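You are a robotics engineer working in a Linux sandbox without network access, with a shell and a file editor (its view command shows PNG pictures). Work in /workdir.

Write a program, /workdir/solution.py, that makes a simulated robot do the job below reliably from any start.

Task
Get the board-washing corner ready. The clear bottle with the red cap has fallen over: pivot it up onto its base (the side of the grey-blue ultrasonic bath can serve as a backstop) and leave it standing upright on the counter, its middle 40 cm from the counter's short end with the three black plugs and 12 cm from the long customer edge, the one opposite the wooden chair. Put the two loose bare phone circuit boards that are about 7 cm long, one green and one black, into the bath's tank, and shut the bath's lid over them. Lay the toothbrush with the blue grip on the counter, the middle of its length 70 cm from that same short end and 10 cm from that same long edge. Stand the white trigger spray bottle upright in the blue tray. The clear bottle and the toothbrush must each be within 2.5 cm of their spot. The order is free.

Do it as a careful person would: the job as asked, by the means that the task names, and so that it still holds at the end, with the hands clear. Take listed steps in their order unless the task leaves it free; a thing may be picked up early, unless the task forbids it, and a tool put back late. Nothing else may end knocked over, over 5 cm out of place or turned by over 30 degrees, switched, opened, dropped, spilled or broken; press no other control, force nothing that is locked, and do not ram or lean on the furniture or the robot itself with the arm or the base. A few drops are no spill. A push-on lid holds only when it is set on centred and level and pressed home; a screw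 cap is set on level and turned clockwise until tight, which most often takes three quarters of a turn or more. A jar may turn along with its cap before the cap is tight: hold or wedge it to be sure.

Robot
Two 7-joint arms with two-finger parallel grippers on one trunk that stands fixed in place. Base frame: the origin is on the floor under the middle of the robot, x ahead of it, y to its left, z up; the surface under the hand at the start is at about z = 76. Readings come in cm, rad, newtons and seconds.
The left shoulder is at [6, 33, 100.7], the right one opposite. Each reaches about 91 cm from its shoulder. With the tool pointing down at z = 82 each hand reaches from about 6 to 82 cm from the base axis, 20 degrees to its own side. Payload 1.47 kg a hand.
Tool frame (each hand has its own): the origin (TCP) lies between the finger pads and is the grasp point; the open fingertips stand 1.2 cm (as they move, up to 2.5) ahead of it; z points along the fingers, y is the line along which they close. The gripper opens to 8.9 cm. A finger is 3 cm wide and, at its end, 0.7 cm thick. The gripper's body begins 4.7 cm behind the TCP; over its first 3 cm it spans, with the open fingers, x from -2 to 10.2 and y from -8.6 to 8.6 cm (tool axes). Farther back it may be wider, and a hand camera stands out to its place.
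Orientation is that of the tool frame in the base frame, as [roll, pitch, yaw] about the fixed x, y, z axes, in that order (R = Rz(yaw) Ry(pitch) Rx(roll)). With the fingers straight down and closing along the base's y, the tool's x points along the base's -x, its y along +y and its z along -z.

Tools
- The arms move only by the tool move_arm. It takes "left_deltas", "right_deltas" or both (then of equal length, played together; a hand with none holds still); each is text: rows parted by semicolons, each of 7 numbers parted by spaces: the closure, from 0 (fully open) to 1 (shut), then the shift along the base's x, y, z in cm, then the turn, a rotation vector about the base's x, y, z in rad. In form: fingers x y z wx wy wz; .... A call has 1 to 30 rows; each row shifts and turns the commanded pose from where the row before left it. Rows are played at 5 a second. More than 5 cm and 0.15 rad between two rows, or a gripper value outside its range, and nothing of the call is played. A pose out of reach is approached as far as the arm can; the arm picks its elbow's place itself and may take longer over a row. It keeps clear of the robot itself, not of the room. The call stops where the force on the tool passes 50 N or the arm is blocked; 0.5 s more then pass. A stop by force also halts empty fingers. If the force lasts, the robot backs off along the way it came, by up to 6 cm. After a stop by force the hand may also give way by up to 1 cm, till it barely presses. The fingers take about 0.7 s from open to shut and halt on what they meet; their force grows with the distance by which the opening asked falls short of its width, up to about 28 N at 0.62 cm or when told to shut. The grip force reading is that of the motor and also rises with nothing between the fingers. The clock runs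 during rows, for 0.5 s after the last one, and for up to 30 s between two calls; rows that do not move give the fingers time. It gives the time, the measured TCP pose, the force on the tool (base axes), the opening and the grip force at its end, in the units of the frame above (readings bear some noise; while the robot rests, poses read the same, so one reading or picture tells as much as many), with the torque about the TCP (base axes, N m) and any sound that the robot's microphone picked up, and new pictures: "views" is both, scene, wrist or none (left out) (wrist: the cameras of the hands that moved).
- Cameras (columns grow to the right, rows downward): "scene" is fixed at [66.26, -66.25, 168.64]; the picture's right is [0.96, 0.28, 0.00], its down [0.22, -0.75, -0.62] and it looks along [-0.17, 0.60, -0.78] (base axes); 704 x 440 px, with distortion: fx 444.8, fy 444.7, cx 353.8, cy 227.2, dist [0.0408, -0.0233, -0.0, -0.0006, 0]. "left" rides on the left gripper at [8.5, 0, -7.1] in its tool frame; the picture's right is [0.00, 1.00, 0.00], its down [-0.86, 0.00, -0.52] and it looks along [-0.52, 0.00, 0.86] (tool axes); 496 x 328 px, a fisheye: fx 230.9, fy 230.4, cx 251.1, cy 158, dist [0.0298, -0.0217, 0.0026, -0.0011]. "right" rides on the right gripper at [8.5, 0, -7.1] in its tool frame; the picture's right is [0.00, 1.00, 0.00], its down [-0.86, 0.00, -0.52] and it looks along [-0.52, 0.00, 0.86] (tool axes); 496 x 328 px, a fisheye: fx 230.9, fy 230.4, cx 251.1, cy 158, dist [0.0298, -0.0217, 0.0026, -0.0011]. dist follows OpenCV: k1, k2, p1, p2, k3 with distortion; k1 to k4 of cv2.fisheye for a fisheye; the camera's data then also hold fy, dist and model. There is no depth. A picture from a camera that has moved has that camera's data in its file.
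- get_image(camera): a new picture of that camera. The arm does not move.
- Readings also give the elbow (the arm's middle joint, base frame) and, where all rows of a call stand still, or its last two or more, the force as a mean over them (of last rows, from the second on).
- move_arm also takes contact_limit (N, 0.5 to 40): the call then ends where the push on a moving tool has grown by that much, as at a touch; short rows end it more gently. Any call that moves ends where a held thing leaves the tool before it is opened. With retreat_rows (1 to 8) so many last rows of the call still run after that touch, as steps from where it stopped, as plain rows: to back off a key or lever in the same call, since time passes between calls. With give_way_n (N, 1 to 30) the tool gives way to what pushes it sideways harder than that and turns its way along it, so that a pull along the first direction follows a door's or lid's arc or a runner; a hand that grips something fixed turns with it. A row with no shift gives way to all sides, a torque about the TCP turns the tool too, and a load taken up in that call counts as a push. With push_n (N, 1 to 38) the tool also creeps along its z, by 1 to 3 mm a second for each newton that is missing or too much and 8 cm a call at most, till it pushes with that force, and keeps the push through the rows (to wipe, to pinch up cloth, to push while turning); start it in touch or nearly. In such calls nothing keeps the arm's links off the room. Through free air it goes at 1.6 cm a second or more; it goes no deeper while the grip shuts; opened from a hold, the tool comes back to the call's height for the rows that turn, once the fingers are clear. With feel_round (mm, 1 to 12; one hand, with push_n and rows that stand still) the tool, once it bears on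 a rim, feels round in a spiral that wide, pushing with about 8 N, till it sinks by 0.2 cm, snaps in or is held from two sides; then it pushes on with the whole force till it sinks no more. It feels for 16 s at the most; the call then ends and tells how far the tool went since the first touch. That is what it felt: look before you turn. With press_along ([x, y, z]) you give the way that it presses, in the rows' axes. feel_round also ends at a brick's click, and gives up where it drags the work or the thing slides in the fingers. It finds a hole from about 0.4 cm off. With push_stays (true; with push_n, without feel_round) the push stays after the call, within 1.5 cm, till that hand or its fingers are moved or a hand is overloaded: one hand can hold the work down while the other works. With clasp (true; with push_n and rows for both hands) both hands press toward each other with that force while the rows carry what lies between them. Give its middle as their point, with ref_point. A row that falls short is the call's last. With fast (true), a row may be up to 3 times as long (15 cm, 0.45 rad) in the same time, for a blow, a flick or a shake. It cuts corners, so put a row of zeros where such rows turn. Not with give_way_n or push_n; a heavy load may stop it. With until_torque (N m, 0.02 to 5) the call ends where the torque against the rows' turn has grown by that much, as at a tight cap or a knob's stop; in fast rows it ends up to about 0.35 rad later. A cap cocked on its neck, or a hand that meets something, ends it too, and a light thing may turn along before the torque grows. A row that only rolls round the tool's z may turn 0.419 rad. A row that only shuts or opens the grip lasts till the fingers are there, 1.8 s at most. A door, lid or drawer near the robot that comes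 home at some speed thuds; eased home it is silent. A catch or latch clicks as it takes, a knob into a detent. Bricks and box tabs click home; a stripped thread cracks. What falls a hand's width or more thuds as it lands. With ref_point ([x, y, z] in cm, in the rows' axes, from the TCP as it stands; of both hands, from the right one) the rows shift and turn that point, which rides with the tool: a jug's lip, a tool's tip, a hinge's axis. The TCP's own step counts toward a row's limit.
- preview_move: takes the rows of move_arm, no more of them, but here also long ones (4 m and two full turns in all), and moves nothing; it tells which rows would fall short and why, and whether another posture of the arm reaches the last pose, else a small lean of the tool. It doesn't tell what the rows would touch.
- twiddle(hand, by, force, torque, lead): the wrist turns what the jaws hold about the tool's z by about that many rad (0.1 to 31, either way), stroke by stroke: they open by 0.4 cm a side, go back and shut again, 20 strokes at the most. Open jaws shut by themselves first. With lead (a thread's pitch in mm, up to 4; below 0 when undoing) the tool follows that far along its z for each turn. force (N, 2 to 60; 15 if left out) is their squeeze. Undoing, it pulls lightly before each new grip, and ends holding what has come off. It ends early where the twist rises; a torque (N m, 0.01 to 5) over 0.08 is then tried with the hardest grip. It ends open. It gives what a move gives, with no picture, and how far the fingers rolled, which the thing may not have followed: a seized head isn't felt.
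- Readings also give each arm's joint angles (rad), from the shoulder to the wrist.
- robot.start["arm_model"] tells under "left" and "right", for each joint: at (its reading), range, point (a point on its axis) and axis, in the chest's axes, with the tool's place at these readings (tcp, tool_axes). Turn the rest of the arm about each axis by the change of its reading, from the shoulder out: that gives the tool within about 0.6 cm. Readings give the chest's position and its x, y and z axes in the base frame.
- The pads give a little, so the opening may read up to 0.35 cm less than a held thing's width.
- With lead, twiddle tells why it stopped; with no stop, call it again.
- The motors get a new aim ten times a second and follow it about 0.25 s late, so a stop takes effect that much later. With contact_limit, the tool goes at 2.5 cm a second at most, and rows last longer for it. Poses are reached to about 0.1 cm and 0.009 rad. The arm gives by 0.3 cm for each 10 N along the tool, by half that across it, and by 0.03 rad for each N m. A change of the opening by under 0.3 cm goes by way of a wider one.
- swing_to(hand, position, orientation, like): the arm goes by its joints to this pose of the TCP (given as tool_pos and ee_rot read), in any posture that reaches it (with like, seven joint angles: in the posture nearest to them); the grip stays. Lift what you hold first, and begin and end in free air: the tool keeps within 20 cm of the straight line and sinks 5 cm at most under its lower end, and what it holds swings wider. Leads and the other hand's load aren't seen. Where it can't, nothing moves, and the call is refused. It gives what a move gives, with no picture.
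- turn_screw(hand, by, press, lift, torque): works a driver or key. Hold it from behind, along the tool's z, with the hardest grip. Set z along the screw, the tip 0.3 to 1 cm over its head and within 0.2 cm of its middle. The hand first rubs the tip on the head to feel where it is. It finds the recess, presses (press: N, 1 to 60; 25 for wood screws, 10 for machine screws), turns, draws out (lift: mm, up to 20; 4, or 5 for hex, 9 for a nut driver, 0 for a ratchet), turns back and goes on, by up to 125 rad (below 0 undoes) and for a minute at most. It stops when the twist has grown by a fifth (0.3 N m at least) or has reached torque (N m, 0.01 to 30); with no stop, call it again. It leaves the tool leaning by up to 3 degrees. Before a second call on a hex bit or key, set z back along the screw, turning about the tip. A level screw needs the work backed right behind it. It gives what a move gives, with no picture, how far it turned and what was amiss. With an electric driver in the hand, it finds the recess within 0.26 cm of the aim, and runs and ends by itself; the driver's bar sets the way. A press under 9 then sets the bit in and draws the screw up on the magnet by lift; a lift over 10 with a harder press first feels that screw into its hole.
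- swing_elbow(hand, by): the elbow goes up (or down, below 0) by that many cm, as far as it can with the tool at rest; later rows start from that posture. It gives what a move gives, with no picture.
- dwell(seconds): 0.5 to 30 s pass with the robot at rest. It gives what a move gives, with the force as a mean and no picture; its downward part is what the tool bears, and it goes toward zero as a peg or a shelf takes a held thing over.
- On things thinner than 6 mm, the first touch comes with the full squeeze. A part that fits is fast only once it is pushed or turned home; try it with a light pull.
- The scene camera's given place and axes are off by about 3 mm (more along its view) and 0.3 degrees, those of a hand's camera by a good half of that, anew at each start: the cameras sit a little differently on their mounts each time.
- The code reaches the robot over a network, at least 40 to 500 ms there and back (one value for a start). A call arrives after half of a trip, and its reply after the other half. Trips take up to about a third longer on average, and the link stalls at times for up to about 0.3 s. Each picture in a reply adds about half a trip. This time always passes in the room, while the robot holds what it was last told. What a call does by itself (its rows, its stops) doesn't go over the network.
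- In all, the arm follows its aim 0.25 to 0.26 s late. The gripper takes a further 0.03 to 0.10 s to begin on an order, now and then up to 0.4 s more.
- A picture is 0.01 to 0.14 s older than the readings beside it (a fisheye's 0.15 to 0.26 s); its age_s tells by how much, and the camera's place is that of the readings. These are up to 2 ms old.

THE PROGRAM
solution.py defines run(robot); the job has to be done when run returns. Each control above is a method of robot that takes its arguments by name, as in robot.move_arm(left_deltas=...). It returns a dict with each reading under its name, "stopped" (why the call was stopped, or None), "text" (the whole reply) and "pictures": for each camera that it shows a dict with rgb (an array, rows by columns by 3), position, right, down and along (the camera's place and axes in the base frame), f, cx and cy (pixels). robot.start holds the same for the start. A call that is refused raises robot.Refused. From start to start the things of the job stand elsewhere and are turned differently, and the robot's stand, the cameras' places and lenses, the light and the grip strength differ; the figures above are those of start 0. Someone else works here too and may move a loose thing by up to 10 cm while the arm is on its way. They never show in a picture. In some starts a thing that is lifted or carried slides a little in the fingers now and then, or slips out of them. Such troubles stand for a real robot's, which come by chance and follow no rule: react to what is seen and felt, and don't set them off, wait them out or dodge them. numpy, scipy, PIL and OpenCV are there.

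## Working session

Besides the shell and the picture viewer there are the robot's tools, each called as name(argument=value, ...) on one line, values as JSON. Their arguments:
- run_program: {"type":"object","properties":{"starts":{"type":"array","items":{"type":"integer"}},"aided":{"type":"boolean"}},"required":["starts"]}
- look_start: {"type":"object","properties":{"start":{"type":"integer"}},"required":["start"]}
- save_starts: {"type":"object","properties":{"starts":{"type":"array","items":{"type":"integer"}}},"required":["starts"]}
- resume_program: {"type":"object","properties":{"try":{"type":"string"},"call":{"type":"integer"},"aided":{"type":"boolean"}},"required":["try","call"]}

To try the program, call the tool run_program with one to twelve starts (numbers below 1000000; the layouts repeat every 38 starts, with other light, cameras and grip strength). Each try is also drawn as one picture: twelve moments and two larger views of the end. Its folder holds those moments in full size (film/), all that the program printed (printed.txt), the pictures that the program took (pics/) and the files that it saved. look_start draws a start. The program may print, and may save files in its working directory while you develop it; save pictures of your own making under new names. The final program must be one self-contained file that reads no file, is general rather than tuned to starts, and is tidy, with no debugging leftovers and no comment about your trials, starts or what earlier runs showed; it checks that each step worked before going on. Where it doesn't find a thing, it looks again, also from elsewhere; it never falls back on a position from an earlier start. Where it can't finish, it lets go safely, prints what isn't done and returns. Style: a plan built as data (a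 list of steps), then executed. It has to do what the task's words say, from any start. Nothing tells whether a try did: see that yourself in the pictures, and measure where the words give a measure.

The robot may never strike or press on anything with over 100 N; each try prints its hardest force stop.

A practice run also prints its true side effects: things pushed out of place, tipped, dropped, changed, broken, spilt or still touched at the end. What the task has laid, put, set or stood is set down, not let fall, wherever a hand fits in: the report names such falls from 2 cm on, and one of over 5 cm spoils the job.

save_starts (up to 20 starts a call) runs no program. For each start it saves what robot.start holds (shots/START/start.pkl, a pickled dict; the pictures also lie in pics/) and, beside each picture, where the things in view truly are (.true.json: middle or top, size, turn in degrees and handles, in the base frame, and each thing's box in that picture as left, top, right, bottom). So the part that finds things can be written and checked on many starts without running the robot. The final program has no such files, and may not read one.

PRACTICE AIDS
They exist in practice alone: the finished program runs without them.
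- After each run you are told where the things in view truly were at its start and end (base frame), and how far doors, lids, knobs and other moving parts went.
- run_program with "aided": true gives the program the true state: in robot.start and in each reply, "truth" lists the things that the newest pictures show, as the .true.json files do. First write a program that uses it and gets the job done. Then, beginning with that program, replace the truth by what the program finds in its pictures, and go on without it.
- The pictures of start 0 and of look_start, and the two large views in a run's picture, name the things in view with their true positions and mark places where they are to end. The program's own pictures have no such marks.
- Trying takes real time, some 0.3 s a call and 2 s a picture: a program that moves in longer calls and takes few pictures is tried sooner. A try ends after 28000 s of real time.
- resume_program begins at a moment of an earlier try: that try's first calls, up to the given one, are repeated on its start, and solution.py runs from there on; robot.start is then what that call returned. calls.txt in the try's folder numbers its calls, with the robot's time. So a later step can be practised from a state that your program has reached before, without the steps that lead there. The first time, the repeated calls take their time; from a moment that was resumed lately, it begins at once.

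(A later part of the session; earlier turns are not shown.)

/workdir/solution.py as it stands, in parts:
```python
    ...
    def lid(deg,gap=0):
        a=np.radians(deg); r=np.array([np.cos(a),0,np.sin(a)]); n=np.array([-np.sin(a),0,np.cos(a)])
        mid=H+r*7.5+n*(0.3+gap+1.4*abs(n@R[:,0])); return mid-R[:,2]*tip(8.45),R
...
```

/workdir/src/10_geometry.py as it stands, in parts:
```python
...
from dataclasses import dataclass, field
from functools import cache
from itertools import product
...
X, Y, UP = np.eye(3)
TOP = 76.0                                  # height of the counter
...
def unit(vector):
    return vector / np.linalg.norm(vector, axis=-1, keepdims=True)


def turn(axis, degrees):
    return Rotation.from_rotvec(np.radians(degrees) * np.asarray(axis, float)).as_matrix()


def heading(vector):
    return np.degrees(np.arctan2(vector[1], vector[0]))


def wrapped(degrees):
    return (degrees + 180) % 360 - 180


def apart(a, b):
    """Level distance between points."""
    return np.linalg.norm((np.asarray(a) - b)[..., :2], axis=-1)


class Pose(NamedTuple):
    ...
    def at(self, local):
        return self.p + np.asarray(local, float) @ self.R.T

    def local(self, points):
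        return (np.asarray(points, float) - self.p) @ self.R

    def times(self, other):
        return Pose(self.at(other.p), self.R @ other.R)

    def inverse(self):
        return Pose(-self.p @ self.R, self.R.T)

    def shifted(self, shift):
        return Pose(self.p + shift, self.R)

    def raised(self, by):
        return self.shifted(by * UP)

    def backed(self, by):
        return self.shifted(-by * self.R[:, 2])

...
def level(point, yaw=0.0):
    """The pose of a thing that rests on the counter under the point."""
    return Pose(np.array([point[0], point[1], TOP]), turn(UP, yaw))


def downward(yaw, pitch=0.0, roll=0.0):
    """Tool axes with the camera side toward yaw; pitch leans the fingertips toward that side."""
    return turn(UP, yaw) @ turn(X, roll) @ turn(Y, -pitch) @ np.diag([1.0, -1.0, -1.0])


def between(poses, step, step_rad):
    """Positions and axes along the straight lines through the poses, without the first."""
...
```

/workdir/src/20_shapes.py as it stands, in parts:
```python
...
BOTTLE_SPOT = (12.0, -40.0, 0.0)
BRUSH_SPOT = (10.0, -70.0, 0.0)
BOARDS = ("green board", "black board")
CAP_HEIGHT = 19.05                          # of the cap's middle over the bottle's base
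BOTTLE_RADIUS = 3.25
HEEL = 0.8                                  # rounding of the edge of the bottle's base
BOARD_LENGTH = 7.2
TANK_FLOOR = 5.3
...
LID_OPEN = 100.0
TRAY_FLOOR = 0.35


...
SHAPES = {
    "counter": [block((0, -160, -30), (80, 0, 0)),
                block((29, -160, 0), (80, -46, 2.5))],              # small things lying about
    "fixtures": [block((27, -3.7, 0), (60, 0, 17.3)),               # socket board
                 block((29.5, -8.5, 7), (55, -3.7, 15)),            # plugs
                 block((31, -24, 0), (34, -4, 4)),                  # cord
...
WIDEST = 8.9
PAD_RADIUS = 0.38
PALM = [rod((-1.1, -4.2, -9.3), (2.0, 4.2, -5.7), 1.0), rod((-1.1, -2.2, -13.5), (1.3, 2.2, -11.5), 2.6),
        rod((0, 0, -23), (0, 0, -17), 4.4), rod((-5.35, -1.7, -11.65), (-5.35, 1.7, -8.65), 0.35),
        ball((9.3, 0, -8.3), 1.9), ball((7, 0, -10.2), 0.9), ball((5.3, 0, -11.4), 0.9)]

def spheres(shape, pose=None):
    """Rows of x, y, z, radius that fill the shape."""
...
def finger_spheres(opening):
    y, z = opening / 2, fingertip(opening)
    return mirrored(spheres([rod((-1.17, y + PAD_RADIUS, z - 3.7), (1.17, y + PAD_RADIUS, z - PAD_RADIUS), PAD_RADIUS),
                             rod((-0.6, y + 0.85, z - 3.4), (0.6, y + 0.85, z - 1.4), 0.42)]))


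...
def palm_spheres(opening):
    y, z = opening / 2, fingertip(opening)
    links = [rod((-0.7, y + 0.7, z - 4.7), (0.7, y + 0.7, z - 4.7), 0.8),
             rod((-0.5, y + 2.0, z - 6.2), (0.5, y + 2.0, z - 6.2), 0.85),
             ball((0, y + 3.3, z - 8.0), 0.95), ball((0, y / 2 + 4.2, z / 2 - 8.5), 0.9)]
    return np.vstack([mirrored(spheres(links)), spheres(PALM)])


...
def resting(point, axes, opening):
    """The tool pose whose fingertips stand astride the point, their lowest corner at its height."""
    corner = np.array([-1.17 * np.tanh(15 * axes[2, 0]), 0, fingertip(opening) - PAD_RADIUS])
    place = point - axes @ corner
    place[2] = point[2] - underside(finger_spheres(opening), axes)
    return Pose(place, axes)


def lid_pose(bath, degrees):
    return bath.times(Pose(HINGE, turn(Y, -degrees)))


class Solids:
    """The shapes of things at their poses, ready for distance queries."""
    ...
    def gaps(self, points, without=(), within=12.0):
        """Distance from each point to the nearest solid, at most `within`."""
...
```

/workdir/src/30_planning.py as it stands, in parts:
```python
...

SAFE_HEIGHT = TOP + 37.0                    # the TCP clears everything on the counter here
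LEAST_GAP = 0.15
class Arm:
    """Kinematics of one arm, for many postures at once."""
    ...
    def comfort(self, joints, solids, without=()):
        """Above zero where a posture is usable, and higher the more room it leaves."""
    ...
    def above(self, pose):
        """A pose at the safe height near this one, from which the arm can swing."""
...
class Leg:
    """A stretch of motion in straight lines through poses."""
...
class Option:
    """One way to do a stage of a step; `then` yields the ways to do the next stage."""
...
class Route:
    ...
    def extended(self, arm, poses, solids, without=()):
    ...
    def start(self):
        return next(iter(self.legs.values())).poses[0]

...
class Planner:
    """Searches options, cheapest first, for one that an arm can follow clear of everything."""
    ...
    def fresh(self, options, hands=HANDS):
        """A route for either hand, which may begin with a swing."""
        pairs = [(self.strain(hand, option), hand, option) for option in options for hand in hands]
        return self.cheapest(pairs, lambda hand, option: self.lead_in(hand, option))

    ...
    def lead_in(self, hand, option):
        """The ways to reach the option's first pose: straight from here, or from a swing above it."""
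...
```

```bash
cd /workdir && cat > src/35_options.py <<'E'
# ------------------------------------------------------------------------- ways to do each step


class Grip(NamedTuple):
    opening: float                          # while the fingers come and go
    width: float                            # of the thing between them
    on_counter: bool                        # the fingertips feel for the counter first


BRUSH_GRIP = Grip(3.2, 1.35, True)
END_GRIP = Grip(8.55, BOARD_LENGTH, True)
SIDE_GRIP = Grip(6.0, 4.4, True)
CAP_GRIP = Grip(6.4, 3.45, False)
HEAD_GRIP = Grip(6.4, 2.45, False)
LID_OPENING = 8.45
LOOK_BACK = 9.0
LEANS = (0, 15, -15, 30, -30)


def leaning(yaws, pitches=LEANS, rolls=(0,)):
    """Tool axes to choose from, each with its cost."""
    return [(0.03 * abs(pitch) + 0.15 * abs(roll), downward(yaw, pitch, roll))
            for yaw, pitch, roll in product(yaws, pitches, rolls)]


def both_ways(yaw):
    return yaw, yaw + 180


def views_of(point, yaw):
    """High poses from which a hand's camera has the point in clear view."""
    for offset, pitch in product((0, 30, -30, 70, -70), (23, 35, 10, 48)):
        axes = downward(yaw + offset, pitch)
        ray, lens = axes @ CLEAR_RAY, axes @ LENS
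        place = point - lens + ray * (SAFE_HEIGHT + lens[2] - point[2]) / ray[2]
        yield Option(0.01 * abs(offset) + 0.06 * abs(pitch - 23), {"look": Leg([Pose(place, axes)], WIDEST)})


def ways_up(arm, pose, opening):
    for back, rise in ((0, 0), (0, 5), (5, 0), (0, 12), (5, 8), (0, 20)):
        poses = [pose.backed(back).raised(rise), arm.above(pose)]
        yield Option(0.01 * (back + rise), {"rise": Leg(poses, opening, room=3.0)})


def picks(name, thing, grip, grasps, then):
    """Take hold of a thing; `then(held, grasp)` yields what follows, given its pose in the tool frame."""
    for cost, grasp in grasps:
        follow = partial(then, grasp.inverse().times(thing), grasp)
        for extra, look in ((0, grasp.backed(LOOK_BACK)), (0.5, grasp.raised(LOOK_BACK))):
            legs = {"look": Leg([look], grip.opening),
                    "reach": Leg([grasp], grip.opening, (name,), room=0.8)}
            yield Option(cost + extra, legs, follow)


def puts(name, grip, goals, height, held, start, touches=(), room=1.5, vias=((),)):
    """Carry a held thing, its underside so high over the counter, and set it down at one of the goals."""
    holding = partial(Leg, opening=grip.width, carries=name, load=spheres(SHAPES[name], held))
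    lifted = start.raised(TOP + height - start.times(held).p[2])
    for (cost, goal), via in product(goals, vias):
        end = goal.times(held.inverse())
        over = end.raised(TOP + height - goal.p[2])
        bends = [lifted.shifted((point - lifted.at(held.p)) * [1, 1, 0]) for point in via]
        yield Option(cost + len(via) + np.linalg.norm(start.offset(end)[1]) * 0.4, {
            "lift": holding([lifted], touches=(*BOARDS, "tray"), room=0.3),
            "carry": holding([*bends, over], room=min(room, 1.0)),
            "lower": holding([end], touches=touches, room=room),
            "leave": Leg([end.raised(max(LOOK_BACK, over.p[2] - end.p[2]))], min(grip.opening, grip.width + 2),
                         touches, carries=name, room=0)})


def free_places(things, name):
    """Places on the customer side, with their distances to the nearest other thing."""
    places = things["counter"].at([(x, y, 0) for x in range(6, 23, 4) for y in range(-60, -5, 4)])
    return places, Solids(things).gaps(places + UP, ("counter", name), within=20.0)


def brush_options(things):
    brush, counter = things["brush"], things["counter"]
    goals = [(np.hypot(*shift) * 2, level(counter.at(np.add(BRUSH_SPOT, (*shift, 0))), brush.yaw + spin))
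             for spin in (0, 20, -20, 45, -45, 70, -70, 90, -90)
             for shift in ((0, 0), (-1.2, 0), (1.2, 0), (0, 1.2), (0, -1.2))]
    grasps = [(cost, resting(level(brush.at((-2.3, 0, 0))).p, axes, BRUSH_GRIP.opening))
              for cost, axes in leaning(both_ways(brush.yaw), (*LEANS, 42, -42), (0, 8, -8))]
    return picks("brush", brush, BRUSH_GRIP, grasps, partial(puts, "brush", BRUSH_GRIP, goals, 4.0))


def tank_options(things, name):
    """Hold a board by its ends, the one grip that fits into the tank."""
    board, bath = things[name], things["bath"]
    face_up = Pose(np.zeros(3), turn(UP, -board.yaw) @ board.R)
    goals = [(0.5 * abs(x - 0.4), bath.times(Pose(np.array([x, 0, TANK_FLOOR]), turn(UP, yaw))).times(face_up))
             for x in (0.4, 0.8, 0) for yaw in (90, -90)]
    grasps = [(cost, resting(level(board.at((0, -0.5, 0))).p, axes, END_GRIP.opening))
              for cost, axes in leaning(both_ways(board.yaw + 90), (0, 6, -6, 12, -12))]
    return picks(name, board, END_GRIP, grasps, partial(puts, name, END_GRIP, goals, 23.0, touches=BOARDS, room=0.8))


def shift_options(things, name):
    """Hold a board by its sides and lay it where there is room round it."""
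    board = things[name]
    face_up = Pose(np.zeros(3), turn(UP, -board.yaw) @ board.R)
    goals = [(0.05 * apart(place, board.p) + max(0, 12 - gap), level(place, things["bath"].yaw + yaw).times(face_up))
             for place, gap in zip(*free_places(things, name)) if gap > 7 for yaw in (90, -90)]
    grasps = [(cost + abs(u + 0.8), resting(level(board.at((u, 0, 0))).p, axes, SIDE_GRIP.opening))
              for cost, axes in leaning(both_ways(board.yaw)) for u in (-0.8, -2.2, 0.4)]
    goals.sort(key=lambda goal: goal[0])
    return picks(name, board, SIDE_GRIP, grasps, partial(puts, name, SIDE_GRIP, goals[:16], 2.5))


def on_heel(foot, yaw, degrees):
    """The bottle, its cap toward yaw, rolled up so far on the edge of its base."""
    heel = level(foot, yaw).at((-HEEL * np.radians(degrees), 0, HEEL))
    axes = turn(UP, yaw) @ turn(Y, 90 - degrees)
    return Pose(heel - axes @ (BOTTLE_RADIUS - HEEL, 0, HEEL), axes)


def pivots(things, held, grasp):
    """Raise the cap a little, draw the base clear of the open lid, and pivot on its edge."""
    bottle = things["bottle"]
    yaw = heading(bottle.R[:, 2])
    foot = level(bottle.at((0, 0, HEEL)), yaw)
    holding = partial(Leg, opening=CAP_GRIP.width, carries="bottle", load=spheres(SHAPES["bottle"], held))
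    for back, aside in product((0, 3, 6, 7.5, 9, 12, 15), (0, 3, -3, 6, -6)):
        place = foot.at((back, aside, 0))
        stands = on_heel(place, yaw, 90)
        if min(things["counter"].local(stands.p)[:2] * (1, -1)) < 6:
            continue
        on_board = sum(apart(stands.p, things[name].p) < 5.5 for name in BOARDS if name in things)
        draw = [on_heel(foot.p, yaw, 4), on_heel(place, yaw, 12)]
        arc = [on_heel(place, yaw, degrees) for degrees in np.linspace(16, 92, 20)]
        draw, arc = ([pose.times(held.inverse()) for pose in poses] for poses in (draw, arc))
        yield Option(0.1 * back + 0.2 * abs(aside) + on_board, {
            "draw": holding(draw, touches=("bath", "tray", *BOARDS), room=0.5),
            "pivot": holding(arc, touches=BOARDS),
            "leave": Leg([arc[-1].backed(LOOK_BACK)], CAP_GRIP.opening, carries="bottle")})


def pivot_options(things):
    bottle = things["bottle"]
    cap, yaw = bottle.at((0, 0, CAP_HEIGHT)), heading(-bottle.R[:, 2])
    tools = [(0.04 * abs(slope - 38), axes) for slope in (30, 38, 46, 58, 70, 85)
             for axes in (downward(yaw, 90 - slope), downward(yaw + 180, slope - 90))]
    grasps = [(cost, Pose(cap, axes).backed(0.5)) for cost, axes in tools]
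    return picks("bottle", bottle, CAP_GRIP, grasps, partial(pivots, things))


def bottle_options(things, places):
    """Move the standing bottle, just clear of the counter, to one of the places, each with its cost."""
    bottle, counter = things["bottle"], things["counter"]
    goals = [(cost, level(place, bottle.yaw + spin)) for cost, place in places for spin in (0, 30, -30)]
    vias = [()] + [(counter.at((x, counter.local(end)[1], 0)),) for x in (6, 13, 20) for end in (bottle.p, places[0][1])]
    grasps = [(cost, Pose(bottle.at((0, 0, CAP_HEIGHT + 0.6)), axes))
              for cost, axes in leaning(range(0, 360, 30), (0, 20, -20))]
    return picks("bottle", bottle, CAP_GRIP, grasps,
                 partial(puts, "bottle", CAP_GRIP, goals, 0.9, room=0.5, vias=vias))


def spot_options(things):
    shifts = ((0, 0, 0), (-1.2, 0, 0), (1.2, 0, 0), (0, 1.2, 0), (0, -1.2, 0))
    return bottle_options(things, [(2 * np.linalg.norm(shift), things["counter"].at(np.add(BOTTLE_SPOT, shift)))
                                   for shift in shifts])


def aside_options(things, boards):
    """Stand the bottle where it leaves room round the boards."""
    spot = things["counter"].at(BOTTLE_SPOT)
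    places = [(0.1 * apart(place, spot) + sum(max(0, 17 - apart(place, things[name].p)) for name in boards), place)
              for place, gap in zip(*free_places(things, "bottle")) if gap > 5]
    return bottle_options(things, sorted(places, key=lambda entry: entry[0])[:8]) if places else []


def lid_options(things):
    """Push the lid along its arc with the fingertips, one on each side of its handle."""
    bath = things["bath"]
    for pitch, (yaw, side) in product((30, 22, 40, 50), ((bath.yaw, 1), (bath.yaw + 180, -1))):
        axes = downward(yaw, side * pitch)
        lids = [lid_pose(bath, degrees) for degrees in np.linspace(LID_OPEN, 0, 21)]
        arc = [lid.times(resting(np.array([7.5, 0, LID_SKIN]), lid.R.T @ axes, LID_OPENING)) for lid in lids]
        before = arc[0].shifted(2.5 * lids[0].R[:, 2])
        yield Option(0.04 * abs(pitch - 30) + (side < 0), {
            "look": Leg([before.backed(LOOK_BACK)], LID_OPENING),
            "reach": Leg([before], LID_OPENING, room=0.5),
            "push": Leg(arc, LID_OPENING, ("bath",), carries="lid"),
            "leave": Leg([arc[-1].backed(LOOK_BACK)], LID_OPENING, ("bath",), carries="lid")})


def tray_puts(things, held, start):
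    tray, counter = things["tray"], things["counter"]
    goals = [(0.1 * abs(spin) + abs(u), level(tray.at((u, 0, 0)), yaw + spin).raised(TRAY_FLOOR))
             for yaw in both_ways(tray.yaw) for spin in (0, 10, -10) for u in (0, 1, -1)]
    vias = [()] + [(counter.at((x, counter.local(end)[1], 0)),) for x in (6, 20, 30) for end in (start.p, tray.p)]
    return puts("sprayer", HEAD_GRIP, goals, 3.2, held, start, ("tray",), room=0.8, vias=vias)


def sprayer_options(things):
    sprayer = things["sprayer"]
    grasps = [(cost, Pose(sprayer.at((0, 0, HEAD_HEIGHT)), axes)) for cost, axes in leaning(both_ways(sprayer.yaw))]
    return picks("sprayer", sprayer, HEAD_GRIP, grasps, partial(tray_puts, things))


E
python3 - <<'E'
import re
p='/workdir/src/10_geometry.py'; s=open(p).read()
s=s.replace("from functools import cache","from functools import cache, partial"); open(p,'w').write(s)
p='/workdir/src/20_shapes.py'; s=open(p).read()
s=s.replace("TRAY_FLOOR = 0.35\n","LID_SKIN = 0.3                              # the lid's outer face over its hinge\nTRAY_FLOOR = 0.35\nHEAD_HEIGHT = 25.9                          # where the sprayer's head is held\n")
s=s.replace("PAD_RADIUS = 0.38\n","PAD_RADIUS = 0.38\nLENS = np.array([8.5, 0, -7.1])             # the hand's camera in the tool frame\nCLEAR_RAY = np.array([-0.39, 0, 0.92])      # a line of sight that passes the fingers\n")
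open(p,'w').write(s)
p='/workdir/src/30_planning.py'; s=open(p).read()
s=s.replace("SAFE_HEIGHT = TOP + 37.0","SAFE_HEIGHT = TOP + 38.0"); open(p,'w').write(s)
E
cat > dev/build.py <<'E'
import sys,glob
mode=sys.argv[1] if len(sys.argv)>1 else ''
src=''.join(open(f).read() for f in sorted(glob.glob('/workdir/src/*.py'))).rstrip()+'\n'
open('/workdir/dev/prog.py','w').write(src)
if mode=='lib': sys.exit()
if mode: src+=f'\n\nMODE={mode!r}\n'+open('/workdir/dev/hook.py').read()
open('/workdir/solution.py','w').write(src)
print(len(src.split('\n')),'lines')
E
cat > dev/world.py <<'E'
"""truth -> poses"""
import json,pickle,numpy as np
NAMES={'corroded green phone board':'green board','corroded black phone board':'black board','board brush':'brush','alcohol spray':'sprayer','blue parts tray':'tray','bath fluid bottle':'bottle'}
def keyed(things):
    return {t['name']+('_top' if 'top' in t else ''):t for t in things}
def start_truth(s):
    T={}
    for c in ('scene','left','right'):
        T.update(keyed(json.load(open(f'/workdir/shots/{s}/pics/000_{c}.true.json'))['things']))
    return T
def poses(P,T):
    W={}
    if 'customer side_top' in T:
        t=T['customer side_top']; yaw=P.wrapped(t['yaw']-90)
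        if abs(yaw)>90: yaw=P.wrapped(yaw+180)
        W['counter']=P.level(P.level(t['top'],yaw).at((-12.5,80,0)),yaw)
    if 'ultrasonic tank_top' in T:
        t=T['ultrasonic tank_top']; yaw=P.wrapped(t['yaw']-90)
        if abs(yaw)>90: yaw=P.wrapped(yaw+180)
        W['bath']=P.level(t['top'],yaw)
    for k,n in NAMES.items():
        if k not in T: continue
        t=T[k]; c=np.array(t['centre'],float); pose=P.level(c,t['yaw'])
        if n=='sprayer':
            pose=P.level(pose.at((.45,0,0)),t['yaw'])
            if t['tilt']>15: continue
        if 'board' in n:
            if c[2]>78: pose=pose.raised(c[2]-76.15)
            if t['tilt']>90: pose=P.Pose(pose.p,pose.R@P.turn(P.X,180))
        if n=='bottle':
            if t['tilt']<20: pose=P.level(T['lid']['centre'] if 'lid' in T and T['lid']['centre'][2]>90 else c,0)
            elif 'lid' in T:
                cap=np.array(T['lid']['centre'],float); a=P.unit(cap-c); R=P.turn(P.UP,P.heading(a))@P.turn(P.Y,90-np.degrees(np.arcsin(a[2])))
                pose=P.Pose(cap-a*P.CAP_HEIGHT,R)
            else: continue
        W[n]=pose
    return W
E
cat > dev/feas.py <<'E'
import sys,time,pickle; sys.path.insert(0,'/workdir/dev')
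import numpy as np, prog as P, world
from scipy.spatial.transform import Rotation
def setup(s):
    st=pickle.load(open(f'/workdir/shots/{s}/start.pkl','rb'))
    chest=P.Pose(np.array(st['chest position']),np.array(st['chest axes']).T)
    arms={h:P.Arm(st['arm_model'][h],chest) for h in P.HANDS}
    poses={h:P.Pose(np.array(st[h+'_tool_pos']),Rotation.from_euler('xyz',st[h+'_ee_rot']).as_matrix()) for h in P.HANDS}
    joints={h:np.array(st[h+'_joint angles']) for h in P.HANDS}
    W=world.poses(P,world.start_truth(s)); W['robot']=P.Pose(np.zeros(3),np.eye(3)); W['fixtures']=W['counter']; W['lid']=P.lid_pose(W['bath'],100)
    return arms,poses,joints,W
def tag(r,t0):
    if r is None: return '--(%.0f)'%(time.time()-t0)
    g=r.legs.get('reach',r.legs['look']).poses[-1]
    return '%s%02d c%.1f(%.0f)'%(r.hand[0].upper(),np.degrees(np.arccos(-g.R[2,2].clip(-1,1))),r.comfort.max(),time.time()-t0)
def seq(arms,poses,joints,W):
    out=[]
    def plan(label,opts):
        t0=time.time(); r=P.Planner(arms,poses,joints,P.Solids(W)).fresh(opts); out.append(label+':'+tag(r,t0)); return r
    def moved(n,r,leg='lower'):
        W[n]=r.legs[leg].poses[-1].times(r.legs['reach'].poses[-1].inverse().times(W[n]))
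    if 'brush' in W:
        r=plan('br',P.brush_options(W))
        if r: moved('brush',r)
    left=[b for b in P.BOARDS if b in W]
    for b in list(left):
        r=plan(b[0],P.tank_options(W,b))
        if r: moved(b,r); left.remove(b)
    r=plan('pv',P.pivot_options(W))
    if r:
        moved('bottle',r,'pivot'); W['bottle']=P.level(W['bottle'].p)
        if left:
            r=plan('as',P.aside_options(W,left))
            if r: moved('bottle',r)
    for b in left*2:
        if W[b].p[2]>78: continue
        r=plan(b[0],P.tank_options(W,b))
        if not r:
            r=plan('sh',P.shift_options(W,b))
            if r: moved(b,r); r=plan(b[0],P.tank_options(W,b))
        if r: moved(b,r)
    if any(W[b].p[2]<78 for b in left): out.append('BOARDFAIL')
    r=plan('lid',P.lid_options(W)); W['lid']=P.lid_pose(W['bath'],0)
    r=plan('sp',P.spot_options(W))
    if r: moved('bottle',r)
    if 'sprayer' in W and 'tray' in W: r=plan('spr',P.sprayer_options(W))
    return ' '.join(out)
def one(s):
    a=setup(s); W=a[3]
    return f"{s} {W['counter'].p[:2]} "+seq(*a)+' missing '+str([n for n in world.NAMES.values() if n not in W])
if __name__=='__main__':
    from multiprocessing import Pool
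    for l in Pool(2).imap(one,[int(x) for x in sys.argv[1:]] or range(38)): print(l,flush=True)
E
python3 dev/build.py lib; export OMP_NUM_THREADS=1 OPENBLAS_NUM_THREADS=1; timeout 500 python3 dev/feas.py 0 1 2 3
```

```text
0 [35. 52.] br:R00 c0.6(0) g:L00 c0.1(0) pv:--(2) lid:L29 c0.7(0) sp:L00 c0.5(0) spr:R00 c0.9(0) missing ['black board']multiprocessing.pool.RemoteTraceback: 
"""
Traceback (most recent call last):
  File "/workdir/dev/feas.py", line 49, in one
    a=setup(s); W=a[3]
  File "/workdir/dev/feas.py", line 10, in setup
    W=world.poses(P,world.start_truth(s)); W['robot']=P.Pose(np.zeros(3),np.eye(3)); W['fixtures']=W['counter']; W['lid']=P.lid_pose(W['bath'],100)
                                                                                                                                     ~^^^^^^^^
KeyError: 'bath'
"""

The above exception was the direct cause of the following exception:

Traceback (most recent call last):
  File "/workdir/dev/feas.py", line 53, in <module>
    for l in Pool(2).imap(one,[int(x) for x in sys.argv[1:]] or range(38)): print(l,flush=True)
             ~~~~~~~~~~~~^^^^^^^^^^^^^^^^^^^^^^^^^^^^^^^^^^^^^^^^^^^^^^^^^
KeyError: 'bath'
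```

```bash
cd /workdir && python3 - <<'E'
p='dev/world.py'; s=open(p).read()
s=s.replace("    for k,n in NAMES.items():","    elif 'counter' in W: W['bath']=P.level(W['counter'].at((33.5,-32,0)),W['counter'].yaw)\n    for k,n in NAMES.items():")
open(p,'w').write(s)
E
export OMP_NUM_THREADS=1 OPENBLAS_NUM_THREADS=1; cat > dev/dbg.py <<'E'
import sys; sys.path.insert(0,'/workdir/dev')
from feas import *
np.set_printoptions(precision=2,suppress=True,linewidth=160)
def worst(leg,start,S):
    points,axes=P.between([start,*leg.poses],1.5,0.1); out=[]
    for lab,rows,wo in (('fing',P.finger_spheres(leg.opening),(leg.carries,'counter',*leg.touches)),('load',leg.load,(leg.carries,'counter',*leg.touches)),('palm',P.palm_spheres(leg.opening),(leg.carries,))):
        if rows is None: continue
        m=points[:,None]+rows[:,:3]@axes.transpose(0,2,1); best=(9,)
        for n in set(S.names)-set(wo):
            g=S.gaps(m,tuple(set(S.names)-{n}))-rows[:,3]; i=np.unravel_index(g.argmin(),g.shape)
            if g[i]<best[0]: best=(round(g[i],2),str(n),int(i[0]),tuple(rows[i[1],:3].round(1).tolist()))
        out.append((lab,best))
    return min(out,key=lambda o:o[1][0])
def explain(pl,opt,hand,depth=0,route=None,start=None,n=3):
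    arm=pl.arms[hand]; poses=[p for l in opt.legs.values() for p in l.poses]; st=start=start or poses[0]
    print(' '*depth*4,'cost %.2f'%opt.cost,'reach',all(map(arm.reaches,poses)))
    route=route or pl.lead_in(hand,opt)
    for k,l in opt.legs.items():
        if route is not None: route=route.extended(arm,[st,*l.poses],pl.solids,(l.carries,))
        print(' '*depth*4,'  ',k,worst(l,st,pl.solids),None if route is None else (route.comfort.max() if len(route.comfort) else 'X', route.joints[:1])); st=l.poses[-1]
    if opt.then:
        for o in sorted(opt.then(),key=lambda o:o.cost)[:n]: explain(pl,o,hand,depth+1,route,st)
E
python3 - <<'E'
import sys; sys.path.insert(0,'/workdir/dev')
from dbg import *
arms,poses,joints,W=setup(0); pl=P.Planner(arms,poses,joints,P.Solids(W))
print(W['bottle'])
for o in sorted(P.pivot_options(W),key=lambda o:o.cost)[:2]: explain(pl,o,'left',n=8)
E
```

```text
Pose(p=array([62.12, 18.2 , 79.93]), R=array([[ 0.05, -0.  , -1.  ],
       [-0.  , -1.  ,  0.  ],
       [-1.  ,  0.  , -0.05]]))
 cost 0.00 reach True
    look ('fing', (np.float64(6.58), 'bottle', 0, (1.2, -3.6, 1.6))) ('X', array([], shape=(0, 7), dtype=float64))
    reach ('palm', (np.float64(2.48), 'bottle', 6, (0.7, 3.9, -2.7))) ('X', array([], shape=(0, 7), dtype=float64))
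     cost 0.00 reach False
        draw ('load', (np.float64(3.8), 'lid', 3, (11.8, -1.0, 12.5))) ('X', array([], shape=(0, 7), dtype=float64))
        pivot ('load', (np.float64(-3.11), 'lid', 16, (4.1, 0.0, 5.2))) ('X', array([], shape=(0, 7), dtype=float64))
        leave ('fing', (np.float64(2.89), 'lid', 0, (-1.2, 3.6, 1.6))) ('X', array([], shape=(0, 7), dtype=float64))
     cost 0.30 reach False
        draw ('load', (np.float64(4.05), 'lid', 0, (11.8, -1.0, 12.5))) ('X', array([], shape=(0, 7), dtype=float64))
        pivot ('load', (np.float64(-2.84), 'lid', 19, (4.1, 0.0, 5.2))) ('X', array([], shape=(0, 7), dtype=float64))
        leave ('fing', (np.float64(-0.23), 'lid', 0, (-1.2, 3.6, 1.6))) ('X', array([], shape=(0, 7), dtype=float64))
     cost 0.60 reach False
        draw ('load', (np.float64(3.8), 'lid', 4, (11.8, -1.0, 12.5))) ('X', array([], shape=(0, 7), dtype=float64))
        pivot ('load', (np.float64(-3.11), 'lid', 16, (4.1, 0.0, 5.2))) ('X', array([], shape=(0, 7), dtype=float64))
        leave ('fing', (np.float64(2.89), 'lid', 0, (-1.2, -3.6, 1.6))) ('X', array([], shape=(0, 7), dtype=float64))
     cost 0.60 reach False
        draw ('load', (np.float64(3.8), 'lid', 4, (11.8, -1.0, 12.5))) ('X', array([], shape=(0, 7), dtype=float64))
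        pivot ('load', (np.float64(-3.11), 'lid', 16, (4.1, 0.0, 5.2))) ('X', array([], shape=(0, 7), dtype=float64))
        leave ('fing', (np.float64(2.89), 'lid', 0, (-1.2, 3.6, 1.6))) ('X', array([], shape=(0, 7), dtype=float64))
     cost 0.60 reach False
        draw ('load', (np.float64(4.05), 'lid', 0, (11.8, -1.0, 12.5))) ('X', array([], shape=(0, 7), dtype=float64))
        pivot ('load', (np.float64(-2.1), 'lid', 19, (0.2, 0.0, 0.7))) ('X', array([], shape=(0, 7), dtype=float64))
        leave ('fing', (np.float64(-0.57), 'lid', 0, (1.2, -3.6, 1.6))) ('X', array([], shape=(0, 7), dtype=float64))
     cost 0.75 reach False
        draw ('load', (np.float64(4.05), 'lid', 0, (11.8, -1.0, 12.5))) ('X', array([], shape=(0, 7), dtype=float64))
        pivot ('load', (np.float64(-0.95), 'lid', 19, (0.2, 0.0, 0.7))) ('X', array([], shape=(0, 7), dtype=float64))
        leave ('fing', (np.float64(-0.3), 'lid', 0, (1.2, -3.6, 1.6))) ('X', array([], shape=(0, 7), dtype=float64))
     cost 0.90 reach False
        draw ('load', (np.float64(4.05), 'lid', 0, (11.8, -1.0, 12.5))) ('X', array([], shape=(0, 7), dtype=float64))
        pivot ('fing', (np.float64(0.35), 'lid', 19, (1.2, -2.1, -1.3))) ('X', array([], shape=(0, 7), dtype=float64))
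        leave ('fing', (np.float64(0.34), 'lid', 1, (1.2, -3.6, 1.6))) ('X', array([], shape=(0, 7), dtype=float64))
     cost 0.90 reach False
        draw ('load', (np.float64(4.05), 'lid', 0, (11.8, -1.0, 12.5))) ('X', array([], shape=(0, 7), dtype=float64))
        pivot ('load', (np.float64(-2.84), 'lid', 19, (4.1, 0.0, 5.2))) ('X', array([], shape=(0, 7), dtype=float64))
        leave ('fing', (np.float64(-0.23), 'lid', 0, (-1.2, -3.6, 1.6))) ('X', array([], shape=(0, 7), dtype=float64))
 cost 0.00 reach True
    look ('fing', (np.float64(6.58), 'bottle', 0, (-1.2, 3.6, 1.6))) ('X', array([], shape=(0, 7), dtype=float64))
    reach ('palm', (np.float64(2.48), 'bottle', 6, (-0.7, -3.9, -2.7))) ('X', array([], shape=(0, 7), dtype=float64))
     cost 0.00 reach False
        draw ('palm', (np.float64(3.32), 'counter', 0, (9.3, 0.0, -8.3))) ('X', array([], shape=(0, 7), dtype=float64))
        pivot ('load', (np.float64(-3.11), 'lid', 16, (-4.1, 0.0, 5.2))) ('X', array([], shape=(0, 7), dtype=float64))
        leave ('fing', (np.float64(2.89), 'lid', 0, (1.2, 3.6, 1.6))) ('X', array([], shape=(0, 7), dtype=float64))
     cost 0.30 reach False
        draw ('palm', (np.float64(3.32), 'counter', 0, (9.3, 0.0, -8.3))) ('X', array([], shape=(0, 7), dtype=float64))
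        pivot ('load', (np.float64(-2.84), 'lid', 19, (-4.1, 0.0, 5.2))) ('X', array([], shape=(0, 7), dtype=float64))
        leave ('fing', (np.float64(-0.23), 'lid', 0, (1.2, 3.6, 1.6))) ('X', array([], shape=(0, 7), dtype=float64))
     cost 0.60 reach False
        draw ('palm', (np.float64(3.32), 'counter', 0, (9.3, 0.0, -8.3))) ('X', array([], shape=(0, 7), dtype=float64))
        pivot ('load', (np.float64(-3.11), 'lid', 16, (-4.1, 0.0, 5.2))) ('X', array([], shape=(0, 7), dtype=float64))
        leave ('fing', (np.float64(2.89), 'lid', 0, (1.2, 3.6, 1.6))) ('X', array([], shape=(0, 7), dtype=float64))
     cost 0.60 reach False
        draw ('palm', (np.float64(3.32), 'counter', 0, (9.3, 0.0, -8.3))) ('X', array([], shape=(0, 7), dtype=float64))
        pivot ('load', (np.float64(-3.11), 'lid', 16, (-4.1, 0.0, 5.2))) ('X', array([], shape=(0, 7), dtype=float64))
        leave ('fing', (np.float64(2.89), 'lid', 0, (1.2, 3.6, 1.6))) ('X', array([], shape=(0, 7), dtype=float64))
     cost 0.60 reach False
        draw ('palm', (np.float64(3.32), 'counter', 0, (9.3, 0.0, -8.3))) ('X', array([], shape=(0, 7), dtype=float64))
        pivot ('load', (np.float64(-2.1), 'lid', 19, (-0.2, 0.0, 0.7))) ('X', array([], shape=(0, 7), dtype=float64))
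        leave ('fing', (np.float64(-0.57), 'lid', 0, (-1.2, 3.6, 1.6))) ('X', array([], shape=(0, 7), dtype=float64))
     cost 0.75 reach False
        draw ('palm', (np.float64(3.32), 'counter', 0, (9.3, 0.0, -8.3))) ('X', array([], shape=(0, 7), dtype=float64))
        pivot ('load', (np.float64(-0.95), 'lid', 19, (-0.2, 0.0, 0.7))) ('X', array([], shape=(0, 7), dtype=float64))
        leave ('fing', (np.float64(-0.3), 'lid', 0, (-1.2, 3.6, 1.6))) ('X', array([], shape=(0, 7), dtype=float64))
     cost 0.90 reach False
        draw ('palm', (np.float64(3.32), 'counter', 0, (9.3, 0.0, -8.3))) ('X', array([], shape=(0, 7), dtype=float64))
        pivot ('fing', (np.float64(0.35), 'lid', 19, (-1.2, 2.1, -1.3))) ('X', array([], shape=(0, 7), dtype=float64))
        leave ('fing', (np.float64(0.34), 'lid', 1, (-1.2, 3.6, 1.6))) ('X', array([], shape=(0, 7), dtype=float64))
     cost 0.90 reach False
        draw ('palm', (np.float64(3.32), 'counter', 0, (9.3, 0.0, -8.3))) ('X', array([], shape=(0, 7), dtype=float64))
        pivot ('load', (np.float64(-2.84), 'lid', 19, (-4.1, 0.0, 5.2))) ('X', array([], shape=(0, 7), dtype=float64))
        leave ('fing', (np.float64(-0.23), 'lid', 0, (1.2, 3.6, 1.6))) ('X', array([], shape=(0, 7), dtype=float64))
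```

```bash
cd /workdir && python3 - <<'E'
p='src/35_options.py'; s=open(p).read()
s=s.replace('''"leave": Leg([arc[-1].backed(LOOK_BACK)], CAP_GRIP.opening, carries="bottle")})''','''"leave": Leg([arc[-1].raised(7)], CAP_GRIP.opening, carries="bottle")})''')
s=s.replace("(0, 3, 6, 7.5, 9, 12, 15), (0, 3, -3, 6, -6)","(0, 4, 8, 11, 14), (0, 4, -4)")
open(p,'w').write(s)
E
export OMP_NUM_THREADS=1 OPENBLAS_NUM_THREADS=1; python3 dev/build.py lib; timeout 570 python3 dev/feas.py
```

```text
0 [35. 52.] br:R00 c0.6(0) g:L00 c0.1(0) pv:--(2) lid:L29 c0.7(0) sp:L00 c0.5(0) spr:R00 c0.9(0) missing ['black board']
1 [40. 47.] br:R15 c0.4(0) g:--(1) b:--(1) pv:--(2) g:--(1) sh:L00 c0.6(1) g:--(1) b:--(1) sh:L00 c0.3(0) b:--(1) g:--(1) sh:R00 c0.9(0) g:--(1) b:--(1) sh:L00 c0.9(0) b:--(1) BOARDFAIL lid:L29 c0.9(0) sp:L00 c0.6(0) missing ['tray']
2 [35. 47.] br:R00 c0.5(0) g:L00 c0.1(0) b:L00 c0.2(0) pv:--(2) lid:L29 c0.7(0) sp:L00 c0.4(0) spr:R00 c0.9(0) missing []
3 [25. 57.] br:R00 c0.4(0) g:L00 c0.1(0) b:--(0) pv:--(1) b:--(0) sh:--(0) b:--(0) sh:--(0) BOARDFAIL lid:L29 c0.4(0) sp:--(15) spr:R00 c0.8(0) missing []
4 [40. 52.] br:R15 c0.4(0) g:--(1) b:--(1) pv:--(2) g:--(1) sh:L00 c0.5(0) g:--(1) b:--(1) sh:L00 c0.4(0) b:--(1) g:--(1) sh:L00 c0.6(0) g:--(1) b:--(1) sh:L00 c1.0(0) b:--(1) BOARDFAIL lid:L29 c0.8(0) sp:L00 c0.5(0) spr:R00 c0.9(0) missing []
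5 [35. 52.] br:R00 c0.6(0) g:--(0) b:L00 c0.1(0) pv:--(2) g:--(0) sh:--(0) g:--(0) sh:--(0) BOARDFAIL lid:L29 c0.7(0) sp:--(15) missing ['tray']
6 [35. 47.] br:R00 c0.5(0) g:--(0) b:L00 c0.2(0) pv:--(2) g:--(0) sh:--(0) g:--(0) sh:--(0) BOARDFAIL lid:L29 c0.7(0) sp:L00 c0.4(0) spr:R00 c0.9(0) missing []
7 [40. 47.] br:R15 c0.4(0) g:--(0) b:--(1) pv:--(2) g:--(0) sh:L15 c0.9(0) g:--(0) b:--(1) sh:L00 c0.5(0) b:--(1) g:--(0) sh:L00 c1.0(0) g:--(1) b:--(1) sh:L00 c0.6(0) b:--(1) BOARDFAIL lid:L29 c0.9(0) sp:L00 c0.8(0) missing ['tray']
8 [30. 52.] br:R00 c0.4(0) g:L00 c0.1(0) b:L00 c0.1(0) pv:--(2) lid:L29 c0.6(0) sp:L00 c0.4(0) spr:R00 c0.4(0) missing []
9 [35. 57.] br:R00 c0.5(0) g:--(0) b:L00 c0.1(0) pv:--(2) g:--(0) sh:--(0) g:--(0) sh:--(0) BOARDFAIL lid:L29 c0.6(0) sp:--(16) spr:R00 c0.9(0) missing []
10 [45. 57.] br:R30 c0.2(0) g:--(0) b:--(1) pv:--(2) g:--(0) sh:L29 c0.7(0) g:--(1) b:--(1) sh:L00 c0.9(0) b:--(1) g:--(1) sh:L00 c0.8(0) g:--(1) b:--(1) sh:L00 c0.9(0) b:--(1) BOARDFAIL lid:L29 c0.8(0) sp:L00 c0.3(0) missing ['tray']
11 [30. 62.] br:R00 c0.6(0) g:--(0) b:L00 c0.2(0) pv:--(1) g:--(0) sh:--(0) g:--(0) sh:--(0) BOARDFAIL lid:L29 c0.5(0) sp:L00 c0.2(0) spr:R00 c0.9(0) missing []
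12 [40. 57.] br:R29 c0.4(1) g:--(1) b:--(0) pv:--(2) g:--(1) sh:L00 c0.5(0) g:--(1) b:--(0) sh:--(0) g:--(1) sh:L00 c0.6(0) g:--(1) b:--(0) sh:--(0) BOARDFAIL lid:L29 c0.8(0) sp:L00 c0.3(0) spr:R00 c0.3(0) missing []
13 [35. 52.] br:R00 c0.6(0) g:L00 c0.2(0) b:--(0) pv:--(2) b:--(0) sh:--(0) b:--(0) sh:--(0) BOARDFAIL lid:L29 c0.7(0) sp:L00 c0.4(0) spr:R00 c1.0(0) missing []
14 [35. 52.] br:R00 c0.6(0) g:--(0) b:L00 c0.1(0) pv:--(2) g:--(0) sh:--(0) g:--(0) sh:--(0) BOARDFAIL lid:L29 c0.7(0) sp:--(12) missing ['tray']
15 [35. 57.] br:R00 c0.5(0) g:L00 c0.2(0) b:--(0) pv:--(2) b:--(0) sh:--(0) b:--(0) sh:--(0) BOARDFAIL lid:L29 c0.6(0) sp:--(14) spr:R00 c1.0(0) missing []
16 [40. 52.] br:R15 c0.4(0) g:--(1) b:--(1) pv:--(2) g:--(1) sh:L00 c0.7(0) g:--(1) b:--(1) sh:L00 c0.4(0) b:--(1) g:--(1) sh:L00 c1.0(0) g:--(1) b:--(1) sh:L00 c0.6(0) b:--(1) BOARDFAIL lid:L29 c0.8(0) sp:L00 c0.5(0) missing ['tray']
17 [35. 52.] br:R00 c0.6(0) g:L00 c0.2(0) b:L00 c0.1(0) pv:--(2) lid:L29 c0.7(0) sp:L00 c0.4(0) spr:R00 c0.9(0) missing []
18 [40. 52.] br:R15 c0.4(0) g:--(1) b:--(0) pv:--(2) g:--(1) sh:L00 c0.6(0) g:--(1) b:--(0) sh:L00 c0.9(0) b:--(1) g:--(1) sh:L00 c0.6(0) g:--(1) b:--(1) sh:L00 c1.0(0) b:--(1) BOARDFAIL lid:L29 c0.8(0) sp:L00 c0.5(0) missing ['tray']
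19 [40. 52.] br:R15 c0.4(0) g:--(1) b:--(1) pv:--(2) g:--(1) sh:L00 c0.3(0) g:--(1) b:--(1) sh:L00 c0.5(0) b:--(1) g:--(1) sh:L00 c1.0(0) g:--(1) b:--(1) sh:L00 c0.6(0) b:--(1) BOARDFAIL lid:L29 c0.8(0) sp:L00 c0.5(0) missing ['tray']
20 [40. 52.] br:R15 c0.4(0) g:--(0) b:--(1) pv:--(2) g:--(0) sh:--(0) b:--(1) sh:--(0) g:--(0) sh:--(0) b:--(1) sh:--(0) BOARDFAIL lid:L29 c0.8(0) sp:--(5) spr:R14 c0.5(0) missing []
21 [40. 52.] br:R15 c0.4(0) g:--(1) b:--(1) pv:--(2) g:--(1) sh:L15 c0.3(0) g:--(1) b:--(1) sh:L00 c0.6(0) b:--(1) g:--(1) sh:L00 c0.9(0) g:--(1) b:--(1) sh:L00 c0.6(0) b:--(1) BOARDFAIL lid:L29 c0.8(0) sp:L00 c0.5(0) missing ['tray']
22 [40. 47.] br:R15 c0.4(0) g:--(1) b:--(0) pv:--(2) g:--(1) sh:L00 c0.7(0) g:--(1) b:--(0) sh:L15 c0.8(0) b:--(1) g:--(1) sh:L00 c0.6(0) g:--(1) b:--(1) sh:L00 c1.0(0) b:--(1) BOARDFAIL lid:L29 c0.9(0) sp:L00 c0.6(0) missing ['tray']
23 [35. 52.] br:R00 c0.6(0) g:--(0) b:--(0) pv:--(2) g:--(0) sh:--(1) b:--(0) sh:L15 c0.8(0) b:L00 c0.2(0) g:--(0) sh:--(1) BOARDFAIL lid:L29 c0.7(0) sp:--(16) spr:R00 c0.2(0) missing []
24 [35. 52.] br:R00 c0.6(0) g:L00 c0.1(0) b:L00 c0.1(0) pv:--(2) lid:L29 c0.7(0) sp:L00 c0.4(0) spr:R00 c0.2(0) missing []
25 [40. 57.] br:R29 c0.4(1) g:--(1) b:--(0) pv:--(2) g:--(1) sh:L00 c0.7(0) g:--(1) b:--(0) sh:--(0) g:--(1) sh:L00 c0.7(0) g:--(1) b:--(0) sh:--(0) BOARDFAIL lid:L29 c0.8(0) sp:--(4) spr:R00 c0.3(0) missing []
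26 [30. 52.] br:R00 c0.4(0) g:L00 c0.2(0) b:--(0) pv:--(1) b:--(0) sh:--(2) b:--(0) sh:--(2) BOARDFAIL lid:L29 c0.6(0) sp:--(16) spr:R00 c0.7(0) missing []
27 [40. 52.] br:R15 c0.4(0) g:--(1) b:--(0) pv:--(2) g:--(1) sh:L00 c0.0(0) g:--(1) b:--(0) sh:--(0) g:--(1) sh:L00 c0.6(0) g:--(1) b:--(0) sh:--(0) BOARDFAIL lid:L29 c0.8(0) sp:--(5) missing ['tray']
28 [35. 52.] br:R00 c0.6(0) g:L00 c0.2(0) b:L06 c0.4(0) pv:--(2) lid:L29 c0.7(0) sp:L00 c0.4(0) spr:R00 c1.0(0) missing []
29 [40. 52.] br:R15 c0.4(0) g:--(0) b:--(0) pv:--(2) g:--(0) sh:L00 c0.7(0) g:--(1) b:--(0) sh:L29 c0.6(0) b:--(1) g:--(1) sh:L00 c0.6(0) g:--(1) b:--(1) sh:L00 c0.9(0) b:--(1) BOARDFAIL lid:L29 c0.8(0) sp:L00 c0.5(0) missing ['tray']
30 [40. 52.] br:R15 c0.4(0) g:--(0) b:--(1) pv:L59 c0.0(0) as:L00 c1.0(0) g:--(0) sh:L14 c0.6(0) g:--(1) b:--(1) sh:L00 c0.2(0) b:--(1) g:--(1) sh:L00 c0.6(0) g:--(1) b:--(1) sh:L00 c0.9(0) b:--(1) BOARDFAIL lid:L29 c0.8(0) sp:L00 c1.0(0) spr:R00 c0.6(0) missing []
31 [40. 52.] br:R15 c0.4(0) g:--(0) b:--(0) pv:--(2) g:--(0) sh:L00 c0.8(0) g:--(1) b:--(0) sh:--(0) g:--(1) sh:L00 c1.0(0) g:--(1) b:--(0) sh:--(0) BOARDFAIL lid:L29 c0.8(0) sp:--(5) missing ['tray']
32 [68.52970773  4.90737726] br:R00 c0.0(0) g:R06 c0.4(0) b:R00 c0.3(0) pv:R51 c0.5(0) lid:R21 c1.0(0) sp:R00 c0.8(0) spr:R00 c0.8(0) missing []
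33 [40. 52.] br:R15 c0.4(0) g:--(0) b:--(1) pv:--(2) g:--(0) sh:L00 c0.9(0) g:--(1) b:--(1) sh:L00 c0.5(0) b:--(1) g:--(1) sh:L00 c1.0(0) g:--(1) b:--(1) sh:L00 c0.6(0) b:--(1) BOARDFAIL lid:L29 c0.8(0) sp:L00 c0.5(0) missing ['tray']
34 [35. 52.] br:R00 c0.6(0) g:--(0) b:L00 c0.1(0) pv:--(2) g:--(0) sh:L00 c0.4(0) g:L00 c0.1(0) lid:L29 c0.7(0) sp:L00 c0.4(0) spr:R00 c1.0(0) missing []
35 [40. 47.] br:R16 c0.1(0) g:--(0) b:--(0) pv:--(2) g:--(0) sh:L29 c0.9(0) g:--(1) b:--(0) sh:L00 c0.5(0) b:--(1) g:--(1) sh:L00 c1.0(0) g:--(1) b:--(1) sh:L00 c0.6(0) b:--(1) BOARDFAIL lid:L29 c0.9(0) sp:L20 c0.3(7) spr:R00 c0.8(0) missing []
36 [40. 57.] br:R29 c0.4(0) g:L06 c0.0(0) b:--(0) pv:--(2) b:--(0) sh:L15 c0.9(0) b:--(1) b:--(1) sh:L00 c1.0(0) b:--(1) BOARDFAIL lid:L29 c0.8(0) sp:L00 c0.3(0) spr:R00 c0.7(0) missing []
37 [40. 52.] br:R15 c0.4(0) g:--(1) b:--(0) pv:--(2) g:--(1) sh:L00 c0.6(0) g:--(1) b:--(0) sh:L00 c0.9(0) b:--(1) g:--(1) sh:L00 c0.6(0) g:--(1) b:--(1) sh:L00 c1.0(0) b:--(1) BOARDFAIL lid:L29 c0.8(0) sp:L00 c0.0(0) spr:R14 c0.9(0) missing []
```

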